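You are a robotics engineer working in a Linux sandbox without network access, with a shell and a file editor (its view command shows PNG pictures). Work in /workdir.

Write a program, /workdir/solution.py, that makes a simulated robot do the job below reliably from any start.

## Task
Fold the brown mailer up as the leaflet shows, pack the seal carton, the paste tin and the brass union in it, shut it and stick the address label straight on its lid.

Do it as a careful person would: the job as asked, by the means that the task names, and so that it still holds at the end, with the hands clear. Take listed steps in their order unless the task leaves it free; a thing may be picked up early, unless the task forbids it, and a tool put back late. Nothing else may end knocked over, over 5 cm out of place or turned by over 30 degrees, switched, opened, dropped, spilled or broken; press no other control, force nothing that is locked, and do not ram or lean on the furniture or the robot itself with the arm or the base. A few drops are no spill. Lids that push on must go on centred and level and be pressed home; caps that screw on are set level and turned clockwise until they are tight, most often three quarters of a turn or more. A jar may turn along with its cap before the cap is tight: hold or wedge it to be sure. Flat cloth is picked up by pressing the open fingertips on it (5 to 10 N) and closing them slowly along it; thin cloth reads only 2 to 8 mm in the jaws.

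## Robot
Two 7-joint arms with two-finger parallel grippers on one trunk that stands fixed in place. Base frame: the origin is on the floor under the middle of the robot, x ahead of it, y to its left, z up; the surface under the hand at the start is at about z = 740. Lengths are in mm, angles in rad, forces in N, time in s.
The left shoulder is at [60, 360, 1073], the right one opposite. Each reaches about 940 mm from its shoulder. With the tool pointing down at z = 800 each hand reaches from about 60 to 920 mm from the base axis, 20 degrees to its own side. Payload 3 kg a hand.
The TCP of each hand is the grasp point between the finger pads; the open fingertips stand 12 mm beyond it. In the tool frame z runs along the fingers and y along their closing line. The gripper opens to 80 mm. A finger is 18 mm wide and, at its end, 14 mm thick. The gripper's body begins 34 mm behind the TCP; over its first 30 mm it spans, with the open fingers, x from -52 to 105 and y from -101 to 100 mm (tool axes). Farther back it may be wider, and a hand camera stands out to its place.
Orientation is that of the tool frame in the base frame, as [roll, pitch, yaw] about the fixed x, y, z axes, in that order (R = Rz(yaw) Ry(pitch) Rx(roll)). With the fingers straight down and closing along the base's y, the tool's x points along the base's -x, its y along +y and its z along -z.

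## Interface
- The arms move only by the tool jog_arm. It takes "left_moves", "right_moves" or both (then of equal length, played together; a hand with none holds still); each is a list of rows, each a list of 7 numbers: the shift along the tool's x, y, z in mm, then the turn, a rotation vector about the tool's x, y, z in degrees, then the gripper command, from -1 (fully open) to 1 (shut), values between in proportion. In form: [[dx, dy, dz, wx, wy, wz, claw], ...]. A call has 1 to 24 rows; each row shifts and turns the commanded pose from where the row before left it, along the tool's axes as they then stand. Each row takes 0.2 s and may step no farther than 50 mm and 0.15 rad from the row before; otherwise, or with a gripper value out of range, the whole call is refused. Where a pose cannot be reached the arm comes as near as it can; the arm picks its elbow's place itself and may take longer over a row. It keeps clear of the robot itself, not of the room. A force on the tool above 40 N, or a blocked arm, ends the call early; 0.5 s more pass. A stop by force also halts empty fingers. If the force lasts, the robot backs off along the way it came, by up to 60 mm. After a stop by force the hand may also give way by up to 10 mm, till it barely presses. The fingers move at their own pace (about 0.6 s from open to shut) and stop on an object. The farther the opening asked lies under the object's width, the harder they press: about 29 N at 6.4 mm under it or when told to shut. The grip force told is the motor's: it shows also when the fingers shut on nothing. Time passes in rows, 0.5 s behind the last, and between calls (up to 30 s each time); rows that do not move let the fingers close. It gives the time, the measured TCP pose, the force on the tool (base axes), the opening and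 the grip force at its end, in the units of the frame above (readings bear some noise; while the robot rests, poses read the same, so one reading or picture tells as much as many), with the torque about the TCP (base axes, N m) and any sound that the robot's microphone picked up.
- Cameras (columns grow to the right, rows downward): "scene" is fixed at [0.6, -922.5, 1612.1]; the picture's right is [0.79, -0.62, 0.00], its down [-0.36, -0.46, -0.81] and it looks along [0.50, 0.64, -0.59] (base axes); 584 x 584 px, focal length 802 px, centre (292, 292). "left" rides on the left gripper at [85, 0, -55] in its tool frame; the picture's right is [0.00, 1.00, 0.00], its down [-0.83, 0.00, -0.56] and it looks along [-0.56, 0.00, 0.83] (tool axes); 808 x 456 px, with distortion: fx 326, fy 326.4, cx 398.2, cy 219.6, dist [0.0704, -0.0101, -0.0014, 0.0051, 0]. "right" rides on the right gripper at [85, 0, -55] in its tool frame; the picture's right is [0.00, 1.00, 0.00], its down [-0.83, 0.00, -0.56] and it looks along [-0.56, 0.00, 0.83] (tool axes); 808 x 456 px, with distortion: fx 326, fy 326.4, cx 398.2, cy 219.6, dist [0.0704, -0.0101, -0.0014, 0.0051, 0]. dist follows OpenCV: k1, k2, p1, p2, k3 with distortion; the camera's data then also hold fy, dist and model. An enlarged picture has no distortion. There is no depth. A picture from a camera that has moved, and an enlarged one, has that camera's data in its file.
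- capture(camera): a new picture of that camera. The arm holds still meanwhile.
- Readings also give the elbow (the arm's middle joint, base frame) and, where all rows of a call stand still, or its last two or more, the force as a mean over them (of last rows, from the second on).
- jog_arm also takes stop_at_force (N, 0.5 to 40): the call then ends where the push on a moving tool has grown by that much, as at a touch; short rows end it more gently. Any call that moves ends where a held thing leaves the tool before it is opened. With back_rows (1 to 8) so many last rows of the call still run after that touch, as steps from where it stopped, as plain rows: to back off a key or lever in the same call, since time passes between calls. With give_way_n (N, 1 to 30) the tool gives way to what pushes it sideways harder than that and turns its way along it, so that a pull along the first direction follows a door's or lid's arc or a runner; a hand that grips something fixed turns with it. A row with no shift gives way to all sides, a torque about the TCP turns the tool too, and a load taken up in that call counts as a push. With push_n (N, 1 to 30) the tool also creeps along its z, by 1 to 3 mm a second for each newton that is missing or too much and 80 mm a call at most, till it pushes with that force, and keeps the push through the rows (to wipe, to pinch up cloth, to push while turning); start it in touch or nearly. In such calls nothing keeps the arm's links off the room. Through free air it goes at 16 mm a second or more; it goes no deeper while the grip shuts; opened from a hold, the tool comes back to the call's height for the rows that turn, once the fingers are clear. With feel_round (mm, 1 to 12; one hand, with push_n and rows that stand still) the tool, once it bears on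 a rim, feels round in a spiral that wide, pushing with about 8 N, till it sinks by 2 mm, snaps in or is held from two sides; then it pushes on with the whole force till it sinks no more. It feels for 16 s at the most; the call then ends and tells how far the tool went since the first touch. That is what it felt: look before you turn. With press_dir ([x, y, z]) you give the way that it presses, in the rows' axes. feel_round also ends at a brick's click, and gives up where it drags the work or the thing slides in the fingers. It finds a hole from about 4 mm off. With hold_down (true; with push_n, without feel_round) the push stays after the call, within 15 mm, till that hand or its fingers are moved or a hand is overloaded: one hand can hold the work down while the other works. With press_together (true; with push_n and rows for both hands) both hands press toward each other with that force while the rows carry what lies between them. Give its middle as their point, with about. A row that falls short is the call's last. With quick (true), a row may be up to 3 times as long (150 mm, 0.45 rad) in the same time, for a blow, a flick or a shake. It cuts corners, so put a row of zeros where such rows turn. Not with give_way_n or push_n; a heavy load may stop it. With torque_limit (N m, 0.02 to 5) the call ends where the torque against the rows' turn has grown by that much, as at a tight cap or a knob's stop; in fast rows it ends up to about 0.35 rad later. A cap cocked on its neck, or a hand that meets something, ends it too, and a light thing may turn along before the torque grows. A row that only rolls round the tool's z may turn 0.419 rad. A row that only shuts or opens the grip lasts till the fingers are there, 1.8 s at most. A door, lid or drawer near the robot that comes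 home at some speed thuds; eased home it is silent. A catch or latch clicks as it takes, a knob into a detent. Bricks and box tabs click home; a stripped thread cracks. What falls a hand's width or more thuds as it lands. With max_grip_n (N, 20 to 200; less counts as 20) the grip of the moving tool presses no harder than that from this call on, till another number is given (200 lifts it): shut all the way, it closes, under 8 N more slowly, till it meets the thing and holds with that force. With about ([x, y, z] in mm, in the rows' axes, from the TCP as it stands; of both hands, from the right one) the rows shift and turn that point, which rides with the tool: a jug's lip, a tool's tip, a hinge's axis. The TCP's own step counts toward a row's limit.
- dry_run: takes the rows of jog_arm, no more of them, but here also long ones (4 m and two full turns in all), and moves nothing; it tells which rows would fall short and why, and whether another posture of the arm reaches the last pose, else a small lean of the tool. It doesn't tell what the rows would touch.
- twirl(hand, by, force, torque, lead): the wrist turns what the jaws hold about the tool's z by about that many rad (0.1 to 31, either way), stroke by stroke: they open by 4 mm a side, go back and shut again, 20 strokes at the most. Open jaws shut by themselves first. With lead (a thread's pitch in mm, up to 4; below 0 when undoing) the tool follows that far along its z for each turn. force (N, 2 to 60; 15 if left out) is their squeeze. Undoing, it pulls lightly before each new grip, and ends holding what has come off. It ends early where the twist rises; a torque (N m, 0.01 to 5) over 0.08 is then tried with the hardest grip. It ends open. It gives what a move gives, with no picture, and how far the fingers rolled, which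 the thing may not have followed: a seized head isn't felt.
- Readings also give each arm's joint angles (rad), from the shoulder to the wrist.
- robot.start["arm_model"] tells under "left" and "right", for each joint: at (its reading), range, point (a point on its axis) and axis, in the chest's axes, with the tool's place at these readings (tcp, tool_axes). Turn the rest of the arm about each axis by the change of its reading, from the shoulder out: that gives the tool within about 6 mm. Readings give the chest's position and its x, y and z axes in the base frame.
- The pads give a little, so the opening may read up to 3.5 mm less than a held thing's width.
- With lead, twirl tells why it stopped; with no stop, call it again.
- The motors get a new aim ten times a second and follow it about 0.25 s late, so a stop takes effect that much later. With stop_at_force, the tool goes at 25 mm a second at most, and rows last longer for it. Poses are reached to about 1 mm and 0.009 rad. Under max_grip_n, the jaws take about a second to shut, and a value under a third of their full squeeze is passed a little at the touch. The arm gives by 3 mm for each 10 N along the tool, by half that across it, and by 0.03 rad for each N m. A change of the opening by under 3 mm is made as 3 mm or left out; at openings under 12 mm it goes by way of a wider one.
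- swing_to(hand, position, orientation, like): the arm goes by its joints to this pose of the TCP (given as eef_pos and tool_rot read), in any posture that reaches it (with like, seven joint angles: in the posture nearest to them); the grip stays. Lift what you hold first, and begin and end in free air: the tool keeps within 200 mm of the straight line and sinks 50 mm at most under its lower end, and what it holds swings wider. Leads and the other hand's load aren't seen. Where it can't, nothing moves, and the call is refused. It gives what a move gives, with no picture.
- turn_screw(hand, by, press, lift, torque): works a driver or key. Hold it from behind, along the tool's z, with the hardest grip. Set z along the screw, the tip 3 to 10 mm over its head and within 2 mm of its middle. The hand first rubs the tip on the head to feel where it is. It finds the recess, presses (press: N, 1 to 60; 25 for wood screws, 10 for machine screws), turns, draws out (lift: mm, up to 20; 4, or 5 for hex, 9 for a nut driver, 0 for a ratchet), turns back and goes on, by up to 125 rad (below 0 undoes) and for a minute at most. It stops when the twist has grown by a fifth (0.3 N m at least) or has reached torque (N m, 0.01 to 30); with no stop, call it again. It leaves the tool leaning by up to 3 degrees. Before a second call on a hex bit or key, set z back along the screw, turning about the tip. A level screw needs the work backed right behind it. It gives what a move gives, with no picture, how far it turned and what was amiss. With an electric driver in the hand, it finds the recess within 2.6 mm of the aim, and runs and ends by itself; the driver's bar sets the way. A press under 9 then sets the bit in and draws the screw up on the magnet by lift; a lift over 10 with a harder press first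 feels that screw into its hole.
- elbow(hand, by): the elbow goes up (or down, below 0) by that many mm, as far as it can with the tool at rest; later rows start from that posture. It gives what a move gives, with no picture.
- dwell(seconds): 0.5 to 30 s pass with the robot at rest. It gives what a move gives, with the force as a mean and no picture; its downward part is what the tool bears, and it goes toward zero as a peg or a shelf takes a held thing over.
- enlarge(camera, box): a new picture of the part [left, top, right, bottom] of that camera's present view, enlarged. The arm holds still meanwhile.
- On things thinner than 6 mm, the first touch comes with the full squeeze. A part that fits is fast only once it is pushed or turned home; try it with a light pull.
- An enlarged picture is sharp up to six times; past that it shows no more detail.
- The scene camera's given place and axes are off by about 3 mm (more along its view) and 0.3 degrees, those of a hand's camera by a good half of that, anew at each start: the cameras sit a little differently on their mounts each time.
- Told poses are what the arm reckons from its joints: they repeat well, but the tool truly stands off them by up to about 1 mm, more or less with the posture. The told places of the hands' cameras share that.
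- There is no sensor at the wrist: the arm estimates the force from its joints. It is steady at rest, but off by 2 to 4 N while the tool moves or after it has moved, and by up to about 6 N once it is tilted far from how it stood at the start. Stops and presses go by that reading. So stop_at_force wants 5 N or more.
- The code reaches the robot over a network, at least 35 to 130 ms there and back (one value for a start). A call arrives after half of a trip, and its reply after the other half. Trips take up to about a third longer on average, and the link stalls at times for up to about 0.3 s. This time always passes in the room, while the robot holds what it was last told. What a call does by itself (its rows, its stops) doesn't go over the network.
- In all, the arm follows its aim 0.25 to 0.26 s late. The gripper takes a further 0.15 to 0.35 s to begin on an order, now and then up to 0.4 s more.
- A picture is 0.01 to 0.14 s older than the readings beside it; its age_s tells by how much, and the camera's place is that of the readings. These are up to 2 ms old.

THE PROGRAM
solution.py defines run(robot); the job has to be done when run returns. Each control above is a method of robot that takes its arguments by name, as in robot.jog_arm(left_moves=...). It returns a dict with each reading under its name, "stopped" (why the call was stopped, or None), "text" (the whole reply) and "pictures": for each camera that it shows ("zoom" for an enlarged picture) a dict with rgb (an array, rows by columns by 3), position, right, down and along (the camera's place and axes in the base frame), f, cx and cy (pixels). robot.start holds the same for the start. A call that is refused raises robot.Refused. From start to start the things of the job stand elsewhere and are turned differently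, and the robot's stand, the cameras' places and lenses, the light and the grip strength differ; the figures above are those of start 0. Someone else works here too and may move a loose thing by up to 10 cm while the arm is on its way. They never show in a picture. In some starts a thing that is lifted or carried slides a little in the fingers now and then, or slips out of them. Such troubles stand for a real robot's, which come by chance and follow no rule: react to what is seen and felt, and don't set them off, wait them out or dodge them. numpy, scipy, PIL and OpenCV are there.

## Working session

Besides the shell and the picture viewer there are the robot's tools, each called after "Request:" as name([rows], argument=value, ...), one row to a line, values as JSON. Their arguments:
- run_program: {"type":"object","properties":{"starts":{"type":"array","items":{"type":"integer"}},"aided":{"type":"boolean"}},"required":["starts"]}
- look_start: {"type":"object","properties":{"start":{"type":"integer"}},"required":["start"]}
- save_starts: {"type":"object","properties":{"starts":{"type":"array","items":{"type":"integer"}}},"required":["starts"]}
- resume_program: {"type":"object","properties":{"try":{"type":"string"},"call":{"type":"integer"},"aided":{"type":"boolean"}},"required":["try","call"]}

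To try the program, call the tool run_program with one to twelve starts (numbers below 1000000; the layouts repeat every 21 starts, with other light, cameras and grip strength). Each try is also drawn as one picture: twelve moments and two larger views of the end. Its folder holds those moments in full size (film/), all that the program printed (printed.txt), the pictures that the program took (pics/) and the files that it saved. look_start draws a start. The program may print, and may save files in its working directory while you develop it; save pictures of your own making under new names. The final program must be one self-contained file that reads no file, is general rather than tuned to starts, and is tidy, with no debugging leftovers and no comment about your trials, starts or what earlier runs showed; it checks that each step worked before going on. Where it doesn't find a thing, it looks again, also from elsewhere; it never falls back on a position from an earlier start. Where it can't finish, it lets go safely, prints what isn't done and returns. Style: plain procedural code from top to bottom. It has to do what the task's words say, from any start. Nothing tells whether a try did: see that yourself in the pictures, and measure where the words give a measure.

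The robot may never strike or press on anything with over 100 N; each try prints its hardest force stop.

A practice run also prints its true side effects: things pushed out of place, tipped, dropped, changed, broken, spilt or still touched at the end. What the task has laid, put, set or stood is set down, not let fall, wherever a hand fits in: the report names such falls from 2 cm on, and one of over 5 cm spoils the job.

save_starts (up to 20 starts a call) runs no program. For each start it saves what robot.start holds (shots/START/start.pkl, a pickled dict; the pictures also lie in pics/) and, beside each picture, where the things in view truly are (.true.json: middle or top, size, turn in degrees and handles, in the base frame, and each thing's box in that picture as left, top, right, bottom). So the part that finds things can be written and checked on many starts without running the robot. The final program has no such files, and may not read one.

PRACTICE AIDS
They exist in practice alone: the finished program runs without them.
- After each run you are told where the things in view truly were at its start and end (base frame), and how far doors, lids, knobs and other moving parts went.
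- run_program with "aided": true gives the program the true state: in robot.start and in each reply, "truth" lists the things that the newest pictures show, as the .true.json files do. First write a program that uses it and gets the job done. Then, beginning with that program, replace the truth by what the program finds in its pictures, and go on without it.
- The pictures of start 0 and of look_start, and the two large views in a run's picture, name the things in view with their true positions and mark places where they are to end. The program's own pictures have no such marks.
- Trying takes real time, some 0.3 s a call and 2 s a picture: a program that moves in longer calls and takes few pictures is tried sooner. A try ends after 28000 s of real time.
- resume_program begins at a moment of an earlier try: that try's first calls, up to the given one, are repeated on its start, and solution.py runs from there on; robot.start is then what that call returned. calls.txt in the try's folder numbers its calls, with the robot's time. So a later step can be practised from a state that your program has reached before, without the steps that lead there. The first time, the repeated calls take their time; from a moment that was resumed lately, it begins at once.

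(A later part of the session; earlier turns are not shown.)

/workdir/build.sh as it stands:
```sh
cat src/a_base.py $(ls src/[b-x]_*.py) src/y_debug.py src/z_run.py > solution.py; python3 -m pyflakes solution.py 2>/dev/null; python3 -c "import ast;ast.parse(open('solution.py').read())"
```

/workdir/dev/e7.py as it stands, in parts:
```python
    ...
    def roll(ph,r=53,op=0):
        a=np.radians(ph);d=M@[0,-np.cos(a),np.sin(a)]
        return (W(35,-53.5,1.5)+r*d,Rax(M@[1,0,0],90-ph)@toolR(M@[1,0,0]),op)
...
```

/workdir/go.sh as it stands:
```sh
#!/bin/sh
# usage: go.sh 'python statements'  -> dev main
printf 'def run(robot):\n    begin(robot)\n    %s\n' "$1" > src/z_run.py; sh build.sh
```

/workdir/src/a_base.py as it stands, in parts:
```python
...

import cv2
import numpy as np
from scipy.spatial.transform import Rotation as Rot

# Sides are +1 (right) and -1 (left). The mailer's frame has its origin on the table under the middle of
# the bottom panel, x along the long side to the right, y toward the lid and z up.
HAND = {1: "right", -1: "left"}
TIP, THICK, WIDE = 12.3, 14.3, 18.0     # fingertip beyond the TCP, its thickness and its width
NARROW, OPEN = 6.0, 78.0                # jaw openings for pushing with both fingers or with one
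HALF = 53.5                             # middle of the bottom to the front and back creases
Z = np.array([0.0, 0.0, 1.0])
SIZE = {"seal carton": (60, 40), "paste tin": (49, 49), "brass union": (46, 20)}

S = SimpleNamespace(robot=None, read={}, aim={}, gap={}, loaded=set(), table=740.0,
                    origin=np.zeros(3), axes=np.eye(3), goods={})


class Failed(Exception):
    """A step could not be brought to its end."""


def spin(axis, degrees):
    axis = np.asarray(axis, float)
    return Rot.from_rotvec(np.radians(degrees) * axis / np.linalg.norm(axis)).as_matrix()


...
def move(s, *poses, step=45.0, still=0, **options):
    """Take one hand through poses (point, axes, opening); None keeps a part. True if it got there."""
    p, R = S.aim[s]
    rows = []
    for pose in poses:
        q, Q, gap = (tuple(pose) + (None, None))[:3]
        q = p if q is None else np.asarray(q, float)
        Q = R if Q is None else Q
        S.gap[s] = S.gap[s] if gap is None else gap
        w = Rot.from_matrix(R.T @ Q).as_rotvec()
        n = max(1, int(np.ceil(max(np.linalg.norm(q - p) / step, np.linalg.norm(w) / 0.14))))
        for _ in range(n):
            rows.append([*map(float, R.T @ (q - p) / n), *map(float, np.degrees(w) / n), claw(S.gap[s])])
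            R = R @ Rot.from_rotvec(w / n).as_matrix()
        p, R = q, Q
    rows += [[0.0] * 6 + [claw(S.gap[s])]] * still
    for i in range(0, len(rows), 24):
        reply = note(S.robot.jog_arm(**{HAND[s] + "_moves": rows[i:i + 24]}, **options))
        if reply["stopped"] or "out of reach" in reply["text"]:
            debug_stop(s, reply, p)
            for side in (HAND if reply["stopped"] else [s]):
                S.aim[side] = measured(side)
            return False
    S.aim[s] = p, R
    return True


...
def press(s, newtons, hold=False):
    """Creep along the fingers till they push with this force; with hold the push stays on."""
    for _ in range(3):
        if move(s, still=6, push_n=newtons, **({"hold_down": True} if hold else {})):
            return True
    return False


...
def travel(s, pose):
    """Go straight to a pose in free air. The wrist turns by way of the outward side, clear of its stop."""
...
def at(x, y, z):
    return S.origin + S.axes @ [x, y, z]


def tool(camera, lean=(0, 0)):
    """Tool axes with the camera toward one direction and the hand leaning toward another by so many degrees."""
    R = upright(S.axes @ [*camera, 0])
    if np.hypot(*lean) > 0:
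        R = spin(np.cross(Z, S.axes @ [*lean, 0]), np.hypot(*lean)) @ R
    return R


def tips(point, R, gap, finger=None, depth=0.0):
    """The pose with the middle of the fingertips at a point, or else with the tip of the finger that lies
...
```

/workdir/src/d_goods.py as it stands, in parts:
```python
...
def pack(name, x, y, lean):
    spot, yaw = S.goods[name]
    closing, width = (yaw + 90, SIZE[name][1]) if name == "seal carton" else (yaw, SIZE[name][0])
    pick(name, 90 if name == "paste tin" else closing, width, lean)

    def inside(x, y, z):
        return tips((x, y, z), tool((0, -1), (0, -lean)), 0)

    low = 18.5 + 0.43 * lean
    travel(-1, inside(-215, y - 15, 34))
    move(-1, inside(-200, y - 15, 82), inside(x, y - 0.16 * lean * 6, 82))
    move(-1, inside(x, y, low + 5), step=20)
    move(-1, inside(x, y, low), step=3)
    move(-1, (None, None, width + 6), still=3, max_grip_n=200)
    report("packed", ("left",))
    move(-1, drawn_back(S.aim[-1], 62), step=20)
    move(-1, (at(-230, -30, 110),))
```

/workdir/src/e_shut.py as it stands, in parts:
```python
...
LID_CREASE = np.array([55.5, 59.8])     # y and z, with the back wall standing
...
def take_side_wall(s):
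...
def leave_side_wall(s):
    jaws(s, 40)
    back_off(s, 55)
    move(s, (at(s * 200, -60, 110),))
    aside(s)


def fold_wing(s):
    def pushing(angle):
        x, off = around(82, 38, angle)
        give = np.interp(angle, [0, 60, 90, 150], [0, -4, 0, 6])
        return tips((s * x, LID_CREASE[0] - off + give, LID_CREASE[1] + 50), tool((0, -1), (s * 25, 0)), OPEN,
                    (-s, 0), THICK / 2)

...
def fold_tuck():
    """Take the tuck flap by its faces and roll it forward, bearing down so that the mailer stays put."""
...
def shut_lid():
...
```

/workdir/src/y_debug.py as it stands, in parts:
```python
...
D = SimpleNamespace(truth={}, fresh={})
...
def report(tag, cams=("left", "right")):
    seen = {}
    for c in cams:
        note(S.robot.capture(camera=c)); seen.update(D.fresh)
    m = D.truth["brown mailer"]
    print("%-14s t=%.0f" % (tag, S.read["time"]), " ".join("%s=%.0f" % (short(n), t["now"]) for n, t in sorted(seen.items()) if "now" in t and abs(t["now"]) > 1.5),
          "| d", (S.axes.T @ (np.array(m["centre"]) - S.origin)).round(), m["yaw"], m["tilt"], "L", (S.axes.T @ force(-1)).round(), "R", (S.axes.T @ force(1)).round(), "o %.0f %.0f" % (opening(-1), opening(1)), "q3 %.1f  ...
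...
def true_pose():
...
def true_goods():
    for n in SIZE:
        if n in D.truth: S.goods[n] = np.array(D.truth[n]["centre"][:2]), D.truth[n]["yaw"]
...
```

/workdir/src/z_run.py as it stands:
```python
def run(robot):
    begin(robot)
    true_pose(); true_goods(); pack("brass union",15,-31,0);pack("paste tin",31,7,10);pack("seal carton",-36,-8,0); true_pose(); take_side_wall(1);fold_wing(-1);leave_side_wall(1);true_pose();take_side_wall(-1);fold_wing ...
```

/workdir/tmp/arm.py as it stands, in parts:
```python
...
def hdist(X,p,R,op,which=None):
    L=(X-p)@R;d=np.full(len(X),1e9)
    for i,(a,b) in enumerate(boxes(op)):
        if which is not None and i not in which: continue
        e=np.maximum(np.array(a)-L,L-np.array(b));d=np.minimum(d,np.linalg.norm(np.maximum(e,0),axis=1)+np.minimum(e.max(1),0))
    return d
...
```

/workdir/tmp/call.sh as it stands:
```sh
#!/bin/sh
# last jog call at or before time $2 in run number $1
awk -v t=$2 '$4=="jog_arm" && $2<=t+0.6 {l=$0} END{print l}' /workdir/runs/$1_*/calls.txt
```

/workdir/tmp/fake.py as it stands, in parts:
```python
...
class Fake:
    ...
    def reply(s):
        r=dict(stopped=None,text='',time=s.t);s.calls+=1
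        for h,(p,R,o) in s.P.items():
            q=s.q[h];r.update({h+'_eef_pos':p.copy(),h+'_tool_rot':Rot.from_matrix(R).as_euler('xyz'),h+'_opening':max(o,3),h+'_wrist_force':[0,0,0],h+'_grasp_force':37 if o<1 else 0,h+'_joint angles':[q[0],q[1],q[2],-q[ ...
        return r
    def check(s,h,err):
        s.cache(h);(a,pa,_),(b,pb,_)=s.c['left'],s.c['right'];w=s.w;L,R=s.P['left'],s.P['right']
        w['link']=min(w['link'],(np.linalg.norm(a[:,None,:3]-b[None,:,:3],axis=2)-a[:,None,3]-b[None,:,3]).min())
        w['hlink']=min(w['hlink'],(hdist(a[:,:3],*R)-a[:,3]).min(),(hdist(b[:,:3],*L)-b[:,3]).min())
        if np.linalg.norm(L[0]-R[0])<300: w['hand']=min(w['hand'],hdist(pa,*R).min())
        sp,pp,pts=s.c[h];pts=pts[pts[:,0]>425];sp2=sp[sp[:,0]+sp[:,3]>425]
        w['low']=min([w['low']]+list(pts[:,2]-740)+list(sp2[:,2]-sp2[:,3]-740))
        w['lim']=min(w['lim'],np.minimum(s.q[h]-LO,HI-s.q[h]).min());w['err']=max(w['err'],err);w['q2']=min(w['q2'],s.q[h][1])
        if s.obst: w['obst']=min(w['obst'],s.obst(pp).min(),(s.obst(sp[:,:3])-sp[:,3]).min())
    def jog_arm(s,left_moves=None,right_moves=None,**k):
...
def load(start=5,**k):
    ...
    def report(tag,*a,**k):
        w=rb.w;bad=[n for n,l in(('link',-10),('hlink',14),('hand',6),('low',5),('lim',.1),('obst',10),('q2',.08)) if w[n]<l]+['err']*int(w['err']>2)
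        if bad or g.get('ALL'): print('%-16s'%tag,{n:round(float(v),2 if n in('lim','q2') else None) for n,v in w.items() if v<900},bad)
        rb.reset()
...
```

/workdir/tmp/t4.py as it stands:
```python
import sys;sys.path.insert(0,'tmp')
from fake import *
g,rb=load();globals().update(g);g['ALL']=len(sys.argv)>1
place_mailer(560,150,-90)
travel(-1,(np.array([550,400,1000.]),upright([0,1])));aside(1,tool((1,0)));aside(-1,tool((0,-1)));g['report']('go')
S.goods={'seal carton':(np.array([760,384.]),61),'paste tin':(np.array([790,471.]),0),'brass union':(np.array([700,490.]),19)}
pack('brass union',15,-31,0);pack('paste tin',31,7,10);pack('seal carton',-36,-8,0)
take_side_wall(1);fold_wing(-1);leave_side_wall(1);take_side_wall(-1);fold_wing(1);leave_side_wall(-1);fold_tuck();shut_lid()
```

View /workdir/tmp/a.png

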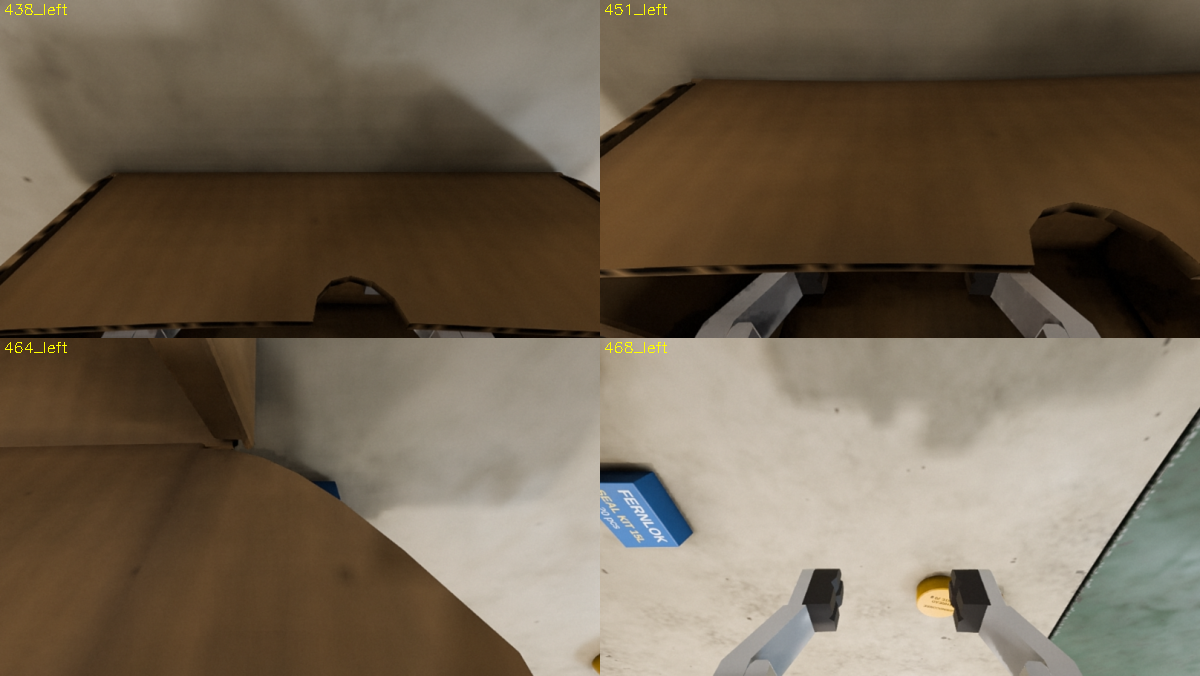

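```bash
cd /workdir
python3 - <<'E'
s=open('src/a_base.py').read()
s=s.replace('''None keeps a part. True if it got there."""''','''None keeps a part."""''')
s=s.replace('''            return False
    S.aim[s] = p, R
    return True
''','''            raise Stopped(reply["stopped"] or "the %s hand did not reach its pose" % HAND[s])
    S.aim[s] = p, R
''')
s=s.replace('''def spin(axis''','''class Stopped(Failed):
    """A move ended early."""


def spin(axis''',1)
s=s.replace('''    for _ in range(3):
        if move(s, still=6, push_n=newtons, **({"hold_down": True} if hold else {})):
            return True
    return False
''','''    for last in (False, False, True):
        try:
            return move(s, still=6, push_n=newtons, **({"hold_down": True} if hold else {}))
        except Stopped:
            if last:
                raise
''')
open('src/a_base.py','w').write(s)
s=open('src/d_goods.py').read()
s=s.replace("    travel(-1, inside(-215, y - 15, 34))\n","    travel(-1, inside(-255, 110, 30))\n    move(-1, inside(-255, y, 30), inside(-205, y - 15, 34))\n")
s=s.replace("move(-1, (at(-230, -30, 110),))","move(-1, (at(-255, -30, 100),), (at(-255, 110, 90),))")
open('src/d_goods.py','w').write(s)
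s=open('src/y_debug.py').read()
s+='''def dev_pack():
    for a in (("brass union",15,-31,0),("paste tin",31,7,10),("seal carton",-36,-8,0)):
        for k in range(5):
            true_pose(); true_goods(); print(a[0], S.goods[a[0]])
            if abs(S.axes.T @ (np.append(S.goods[a[0]][0], 0) - S.origin))[0] < 85: break
            try: pack(*a); break
            except Stopped as e:
                D.n = 0; move(-1, (S.aim[-1][0] + 60 * Z, None, 60), max_grip_n=200)
'''
open('src/y_debug.py','w').write(s)
s=open('tmp/fake.py').read()
s=s.replace("if s.obst: w['obst']=min(w['obst'],s.obst(pp).min(),(s.obst(sp[:,:3])-sp[:,3]).min())","""if s.obst is not None:
            X=s.obst() if callable(s.obst) else s.obst
            w['obst']=min(w['obst'],hdist(X,*s.P[h],which=(0,1,2,3)).min(),(np.linalg.norm(X[:,None]-sp[None,:,:3],axis=2)-sp[None,:,3]).min())""").replace("('obst',10)","('obst',4)")
s+='''
from matplotlib.path import Path as _P
''' if False else '''
import cv2
def rot(ax,d): return Rot.from_rotvec(np.radians(d)*np.array(ax,float)).as_matrix()
def rectp(x0,x1,y0,y1): return [(x0,y0),(x1,y0),(x1,y1),(x0,y1)]
def samp(poly,st=7):
    P=np.array(poly,float);out=[]
    for a,b in zip(P,np.roll(P,-1,0)): out+=list(np.linspace(a,b,int(np.linalg.norm(b-a)/st)+2))
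    lo,hi=P.min(0),P.max(0)
    out+=[(x,y) for x in np.arange(lo[0],hi[0],18) for y in np.arange(lo[1],hi[1],18) if cv2.pointPolygonTest(P.astype(np.float32),(float(x),float(y)),False)>0]
    return np.c_[np.array(out),np.full(len(out),1.5)]
def mailer(f=0,b=0,lid=0,tuck=0,fe=(0,0),be=(0,0),wing=(0,0),side=((0,0,0),(0,0,0))):
    "points in the mailer frame; pairs are (left,right)"
    def T(P,piv,ax,d): return (P-piv)@rot(ax,d).T+piv
    B=lambda P:T(P,np.array([0,53.5,1.5]),(1,0,0),b);L=lambda P:B(T(P,np.array([0,111.8,1.5]),(1,0,0),lid));F=lambda P:T(P,np.array([0,-53.5,1.5]),(1,0,0),-f)
    out=[samp(rectp(-93.3,93.3,-53.5,53.5)),F(samp(rectp(-90,90,-112.5,-53.5))),B(samp(rectp(-90,90,53.5,111.8))),L(samp(rectp(-82,82,111.8,215.2))),
         L(T(samp([(-77,215),(77,215),(77,252),(63,266.5),(-63,266.5),(-77,252)]),np.array([0,215.2,1.5]),(1,0,0),tuck))]
    for i,m in enumerate((np.array([-1,1,1]),np.ones(3))):
        H=lambda P,x,d:T(P,np.array([x,0,1.5]),(0,-1,0),d)
        ear=samp([(90,109.5),(114,108),(139.5,94),(139.5,60),(136,56.5),(90,56.5)]);o,t,n=side[i]
        out+=[m*B(H(ear,90,be[i])),m*F(H(ear*[1,-1,1],90,fe[i])),m*L(H(samp([(82,208.5),(131,191),(131,157),(115,135),(105,124),(95,117),(82,114)]),82,wing[i])),
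              m*H(samp(rectp(93.3,151.2,-55,55)),93.3,o),m*H(H(H(samp(rectp(158.1,217,-50,50)),158.1,n),151.2,t),93.3,o)]
    return np.vstack(out)
'''
open('tmp/fake.py','w').write(s)
s=open('tmp/t4.py').read()
s=s.replace("pack('brass","""TR=dict(f=90,b=88,fe=(90,90),be=(90,90),side=((90,90,90),)*2)
def ob(**k): rb.obst=mailer(**{**TR,**k})@S.axes.T+S.origin
ob(lid=2);pack('brass""",1)
s=s.replace("take_side_wall(1);fold_wing(-1);leave_side_wall(1);take_side_wall(-1);fold_wing(1);leave_side_wall(-1);fold_tuck();shut_lid()","""R_=g['report'];take_side_wall(1);R_('take');ob(wing=(170,0));fold_wing(-1);ob(wing=(94,0));leave_side_wall(1);take_side_wall(-1);R_('take');ob(wing=(94,170));fold_wing(1);ob(wing=(94,94));leave_side_wall(-1);R_('leave')
ob(wing=(94,94),lid=-5,tuck=80);fold_tuck();ob(wing=(94,94),lid=85,tuck=90);shut_lid()""")
open('tmp/t4.py','w').write(s)
E
python3 tmp/t4.py all | cut -c1-140
```

```text
go               {'link': 296, 'hlink': 299, 'low': 164, 'lim': 0.45, 'err': 0, 'q2': -0.3} ['q2']
picked           {'link': 362, 'hlink': 404, 'low': 51, 'lim': 0.71, 'err': 0, 'obst': 72, 'q2': 0.27} []
packed           {'link': 121, 'hlink': 140, 'hand': 120, 'low': 65, 'lim': 0.49, 'err': 0, 'obst': 5, 'q2': 0.2} []
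picked           {'link': 124, 'hlink': 141, 'hand': 120, 'low': 47, 'lim': 0.54, 'err': 0, 'obst': 20, 'q2': 0.22} []
packed           {'link': 130, 'hlink': 124, 'hand': 104, 'low': 65, 'lim': 0.5, 'err': 0, 'obst': 6, 'q2': 0.26} []
picked           {'link': 135, 'hlink': 124, 'hand': 104, 'low': 51, 'lim': 0.44, 'err': 0, 'obst': 11, 'q2': 0.21} []
packed           {'link': 156, 'hlink': 188, 'low': 65, 'lim': 0.56, 'err': 0, 'obst': 5, 'q2': 0.25} []
take             {'link': 158, 'hlink': 155, 'low': 60, 'lim': 0.54, 'err': 0, 'obst': 9, 'q2': 0.22} []
wing 80          {'link': 158, 'hlink': 130, 'hand': 78, 'low': 89, 'lim': 0.75, 'err': 0, 'obst': 5, 'q2': 0.28} []
wing             {'link': 123, 'hlink': 100, 'hand': 63, 'low': 89, 'lim': 0.75, 'err': 0, 'obst': 0, 'q2': 0.35} ['obst']
wing rest        {'link': 125, 'hlink': 100, 'hand': 63, 'low': 89, 'lim': 0.75, 'err': 0, 'obst': 6, 'q2': 0.27} []
take             {'link': 202, 'hlink': 168, 'low': 60, 'lim': 0.28, 'err': 0, 'obst': 4, 'q2': 0.18} []
wing 80          {'link': 130, 'hlink': 130, 'hand': 78, 'low': 89, 'lim': 0.62, 'err': 0, 'obst': 5, 'q2': 0.28} []
wing             {'link': 107, 'hlink': 100, 'hand': 63, 'low': 89, 'lim': 0.95, 'err': 0, 'obst': 0, 'q2': 0.58} ['obst']
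wing rest        {'link': 107, 'hlink': 100, 'hand': 63, 'low': 89, 'lim': 0.74, 'err': 0, 'obst': 6, 'q2': 0.32} []
leave            {'link': 242, 'hlink': 234, 'low': 77, 'lim': 0.22, 'err': 0, 'obst': 12, 'q2': 0.08} []
tuck 45          {'link': 153, 'hlink': 185, 'hand': 159, 'low': 139, 'lim': 0.45, 'err': 0, 'obst': 30, 'q2': 0.05} ['q2']
tuck             {'link': 197, 'hlink': 181, 'hand': 159, 'low': 66, 'lim': 0.28, 'err': 0, 'obst': 9, 'q2': 0.2} []
tuck rest        {'link': 194, 'hlink': 181, 'hand': 159, 'low': 77, 'lim': 0.31, 'err': 0, 'obst': 21, 'q2': 0.02} ['q2']
tuck down        {'link': 151, 'hlink': 181, 'hand': 159, 'low': 183, 'lim': 0.6, 'err': 0, 'obst': 111, 'q2': 0.03} ['q2']
lid 32           {'link': 154, 'hlink': 176, 'hand': 159, 'low': 168, 'lim': 0.78, 'err': 0, 'obst': 95, 'q2': 0.29} []
lid 40           {'link': 158, 'hlink': 173, 'hand': 159, 'low': 157, 'lim': 0.76, 'err': 0, 'obst': 84, 'q2': 0.3} []
lid 47           {'link': 161, 'hlink': 171, 'hand': 159, 'low': 146, 'lim': 0.75, 'err': 0, 'obst': 73, 'q2': 0.31} []
lid 53           {'link': 164, 'hlink': 169, 'hand': 160, 'low': 136, 'lim': 0.75, 'err': 0, 'obst': 64, 'q2': 0.34} []
lid 58           {'link': 166, 'hlink': 168, 'hand': 161, 'low': 128, 'lim': 0.76, 'err': 0, 'obst': 55, 'q2': 0.36} []
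lid 62           {'link': 167, 'hlink': 167, 'hand': 162, 'low': 121, 'lim': 0.77, 'err': 0, 'obst': 49, 'q2': 0.38} []
lid 67           {'link': 168, 'hlink': 166, 'hand': 164, 'low': 113, 'lim': 0.78, 'err': 0, 'obst': 40, 'q2': 0.4} []
lid low          {'link': 169, 'hlink': 166, 'hand': 164, 'low': 114, 'lim': 0.59, 'err': 0, 'obst': 41, 'q2': 0.31} []
lid pressed      {'link': 192, 'hlink': 171, 'low': 104, 'lim': 0.58, 'err': 0, 'obst': 32, 'q2': 0.31} []
lid rest         {'link': 181, 'hlink': 173, 'hand': 162, 'low': 124, 'lim': 0.57, 'err': 0, 'obst': 52, 'q2': 0.16} []
```

```bash
cd /workdir; python3 - <<'E'
s=open('src/e_shut.py').read()
s=s.replace('''        return tips((s * x, LID_CREASE[0] - off + give, LID_CREASE[1] + 50), tool((0, -1), (s * 25, 0)), OPEN,
                    (-s, 0), THICK / 2)''','''        R = tool((0, -1), (s * 25, np.interp(angle, [100, 150], [0, -15])))
        return tips((s * x, LID_CREASE[0] - off + give, LID_CREASE[1] + 50), R, OPEN, (-s, 0), THICK / 2)''')
open('src/e_shut.py','w').write(s)
E
python3 tmp/t4.py all | grep wing| cut -c1-140;  ./go.sh 'dev_pack(); true_pose(); take_side_wall(1);fold_wing(-1);leave_side_wall(1);true_pose();take_side_wall(-1);fold_wing(1);leave_side_wall(-1);true_pose();fold_tuck();true_pose();shut_lid();true_pose()'
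python3 - <<'E'
s=open('/workdir/src/y_debug.py').read()
s=s.replace('''if "now" in t and abs(t["now"]) > 1.5)''','''if "now" in t and abs(t["now"]) > 1.5 and abs(t["now"] - 90) > (3.5 if "ear" in n or "inner" in n or "outer" in n or "top" in n else -1))''')
open('/workdir/src/y_debug.py','w').write(s)
E
sh build.sh
```

```text
wing 80          {'link': 158, 'hlink': 130, 'hand': 78, 'low': 89, 'lim': 0.75, 'err': 0, 'obst': 5, 'q2': 0.28} []
wing             {'link': 106, 'hlink': 90, 'hand': 52, 'low': 83, 'lim': 0.7, 'err': 0, 'obst': 12, 'q2': 0.34} []
wing rest        {'link': 109, 'hlink': 91, 'hand': 52, 'low': 83, 'lim': 0.7, 'err': 0, 'obst': 15, 'q2': 0.27} []
wing 80          {'link': 130, 'hlink': 130, 'hand': 78, 'low': 89, 'lim': 0.62, 'err': 0, 'obst': 5, 'q2': 0.28} []
wing             {'link': 72, 'hlink': 90, 'hand': 52, 'low': 83, 'lim': 0.61, 'err': 0, 'obst': 12, 'q2': 0.58} []
wing rest        {'link': 75, 'hlink': 91, 'hand': 52, 'low': 83, 'lim': 0.6, 'err': 0, 'obst': 15, 'q2': 0.33} []
```

Request:
resume_program(try="041_start5", call=380, aided=true)

```text
start 5: the program crashed; ended at 581 s after 51 calls; force stops 0; side effects: none; picture: runs/043_start5/film.png
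truly, at the start (base frame, mm): brown mailer middle [568.0, 37.0, 741.0], turned -88.0 degrees; seal carton middle [861.0, 227.0, 748.0], turned 61.0 degrees; brown mailer inside top [572.0, 37.0, 743.0], turned -88.0 degrees; paste tin middle [662.0, 410.0, 748.0], turned -124.0 degrees; brass union middle [528.0, 280.0, 748.0], turned 19.0 degrees; address label middle [795.0, -230.0, 815.0], turned -116.0 degrees; brown mailer right inner wall middle [574.0, -150.0, 741.0], turned to 0.0 degrees (shut 90.0, open 0.0); brown mailer right wall top middle [573.0, -118.0, 741.0], turned to 0.0 degrees (shut 90.0, open 0.0); brown mailer right back ear middle [653.0, -74.0, 741.0], turned to 0.0 degrees (shut 90.0, open 0.0); brown mailer right outer wall middle [572.0, -86.0, 741.0], turned to -0.0 degrees (shut 90.0, open 0.0); brown mailer left inner wall middle [561.0, 223.0, 741.0], turned to 0.0 degrees (shut 90.0, open 0.0); brown mailer left wall top middle [563.0, 192.0, 741.0], turned to 0.0 degrees (shut 90.0, open 0.0); brown mailer right lid wing middle [735.0, -61.0, 741.0], turned to 0.0 degrees (shut 90.0, open 0.0); brown mailer left front ear middle [483.0, 147.0, 741.0], turned to -0.0 degrees (shut 90.0, open 0.0); label feeder middle [836.0, -250.0, 777.0], turned -116.0 degrees; brown mailer left outer wall middle [564.0, 159.0, 741.0], turned to -0.0 degrees (shut 90.0, open 0.0)
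truly, at the end (base frame, mm): brown mailer middle [561.0, 154.0, 741.0], turned -91.0 degrees; seal carton middle [543.0, 183.0, 751.0], turned -9.0 degrees; brown mailer inside top [565.0, 154.0, 743.0], turned -91.0 degrees; paste tin middle [566.0, 123.0, 752.0], turned -125.0 degrees; brass union middle [528.0, 139.0, 751.0], turned 88.0 degrees; address label middle [795.0, -230.0, 815.0], turned -116.0 degrees; brown mailer right wall top middle [559.0, 64.0, 800.0], turned to 87.0 degrees (shut 90.0, open 0.0); brown mailer right front ear middle [529.0, 65.0, 769.0], turned to 89.5 degrees (shut 90.0, open 0.0); brown mailer lid middle [615.0, 153.0, 851.0], turned to 1.0 degrees (shut 90.0, open 0.0); brown mailer right outer wall middle [559.0, 61.0, 771.0], turned to 89.5 degrees (shut 90.0, open 0.0); brown mailer right inner wall middle [559.0, 68.0, 771.0], turned to 92.3 degrees (shut 90.0, open 0.0); brown mailer left lid wing middle [617.0, 256.0, 852.0], turned to 0.5 degrees (shut 90.0, open 0.0); brown mailer right lid wing middle [613.0, 50.0, 852.0], turned to 0.0 degrees (shut 90.0, open 0.0); brown mailer left wall top middle [563.0, 244.0, 800.0], turned to 87.7 degrees (shut 90.0, open 0.0); brown mailer front wall middle [508.0, 156.0, 770.0], turned to 90.3 degrees (shut 90.0, open 0.0); brown mailer left inner wall middle [563.0, 241.0, 771.0], turned to 91.6 degrees (shut 90.0, open 0.0)
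truly, parts that move: brown mailer right inner wall turns from 90 (shut) to 0 (open) degrees: 0 at the start, 0 to 92.3 on the way, 92.3 at the end; brown mailer right wall top turns from 90 (shut) to 0 (open) degrees: 0 at the start, 0 to 87 on the way, 87 at the end; brown mailer right back ear turns from 90 (shut) to 0 (open) degrees: 0 at the start, 0 to 0 on the way, 0 at the end; brown mailer right outer wall turns from 90 (shut) to 0 (open) degrees: -0 at the start, -0 to 89.5 on the way, 89.5 at the end; brown mailer left inner wall turns from 90 (shut) to 0 (open) degrees: 0 at the start, 0 to 91.6 on the way, 91.6 at the end; brown mailer left wall top turns from 90 (shut) to 0 (open) degrees: 0 at the start, 0 to 87.7 on the way, 87.7 at the end; brown mailer right lid wing turns from 90 (shut) to 0 (open) degrees: 0 at the start, 0 to 0 on the way, 0 at the end; brown mailer left front ear turns from 90 (shut) to 0 (open) degrees: -0 at the start, -0 to 89.5 on the way, 89.5 at the end
pose [561.3 154.3] -91.5
brass union (array([700., 490.]), 19.0)
picked         t=522  | d [ 0. -0.  1.] -91.0 0 L [ 0. -1. -1.] R [ 3. -0.  1.] o 46 40 q3 -0.2 0.8
packed         t=534 b=89 f=90 | d [ 0. -0.  1.] -91.0 0 L [ 1. -1.  1.] R [ 3.  2. -3.] o 52 40 q3 -0.3 0.8
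pose [561.4 154.4] -91.5
paste tin (array([790., 471.]), -124.0)
picked         t=546  | d [ 0. -0.  1.] -91.0 0 L [ 0. -1. -0.] R [ 3. -1. -1.] o 48 40 q3 -0.4 0.8
packed         t=555 b=89 f=90 | d [ 0. -0.  1.] -91.0 0 L [ 0. -1.  0.] R [ 2. -1. -1.] o 55 40 q3 -0.4 0.8
pose [561.3 154.3] -91.5
seal carton (array([760., 384.]), 61.0)
picked         t=568  | d [ 0. -0.  1.] -91.0 0 L [ 0. -0.  0.] R [ 2.  2. -2.] o 39 40 q3 -0.6 0.8
  !! left t=574 stopped in row 6 (left hand): the held thing left the tool; the commanded pose is now the  err [ 0.9 -1.9  0.4] [] [ 0.9  0.4 -0.5  2.3  0.4  0.5  0. ]
pose [561.2 154.4] -91.3
seal carton (array([543., 183.]), -9.0)
pose [561.2 154.4] -91.3
  !! right t=581  err [23.1 -2.5  2.6] ['an: row 6 (row 6: the arm would meet the other arm; short by 23.0 mm and 0.0 rad)'] [ 1.3  0.5 -0.5  2.2 -0.1  0.2  1. ]
Traceback (most recent call last):
  File "solution.py", line 643, in run
    dev_pack(); true_pose(); take_side_wall(1);fold_wing(-1);leave_side_wall(1);true_pose();take_side_wall(-1);fold_wing(1);leave_side_wall(-1);true_pose();fold_tuck();true_pose();shut_lid();true_pose()
                             ~~~~~~~~~~~~~~^^^
  File "solution.py", line 490, in take_side_wall
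    move(s, (at(s * 200, -60, 110),), drawn_back(grip, 55))
    ~~~~^^^^^^^^^^^^^^^^^^^^^^^^^^^^^^^^^^^^^^^^^^^^^^^^^^^
  File "solution.py", line 91, in move
    raise Stopped(reply["stopped"] or "the %s hand did not reach its pose" % HAND[s])
<run_path>.Stopped: the right hand did not reach its pose
```

```bash
cd /workdir; tmp/call.sh 043 576.5;  ./go.sh 'true_pose(); move(-1,(at(-255,-30,130),)); aside(-1); take_side_wall(1);fold_wing(-1);leave_side_wall(1);true_pose();take_side_wall(-1);fold_wing(1);leave_side_wall(-1);true_pose();fold_tuck();true_pose();shut_lid();true_pose()'; tail -14 runs/043_start5/calls.txt | tr '\n' ';'
```

```text
423 575.0 s jog_arm
418 566.5 s jog_arm;419 567.5 s jog_arm;420 570.0 s jog_arm;421 571.6 s jog_arm;422 573.5 s jog_arm;423 575.0 s jog_arm;424 575.1 s capture;425 575.2 s capture;426 575.3 s capture;427 575.5 s capture;428 575.5 s capture;429 575.7 s capture;430 578.7 s jog_arm;431 581.2 s jog_arm;
```

```bash
cd /workdir && ls src tmp && wc -l src/*
```

```text
src:
a_base.py
c_fold.py
d_goods.py
e_shut.py
y_debug.py
z_run.py

tmp:
a.png
arm.py
call.sh
fake.py
geo.py
hv.py
lay.py
mont.py
rect.py
sc0.png
sc1.png
sc2.png
sc3.png
t1.py
t2.py
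t3.py
t4.py
z_drag.py
  186 src/a_base.py
  235 src/c_fold.py
   57 src/d_goods.py
  100 src/e_shut.py
   62 src/y_debug.py
    3 src/z_run.py
  643 total
```

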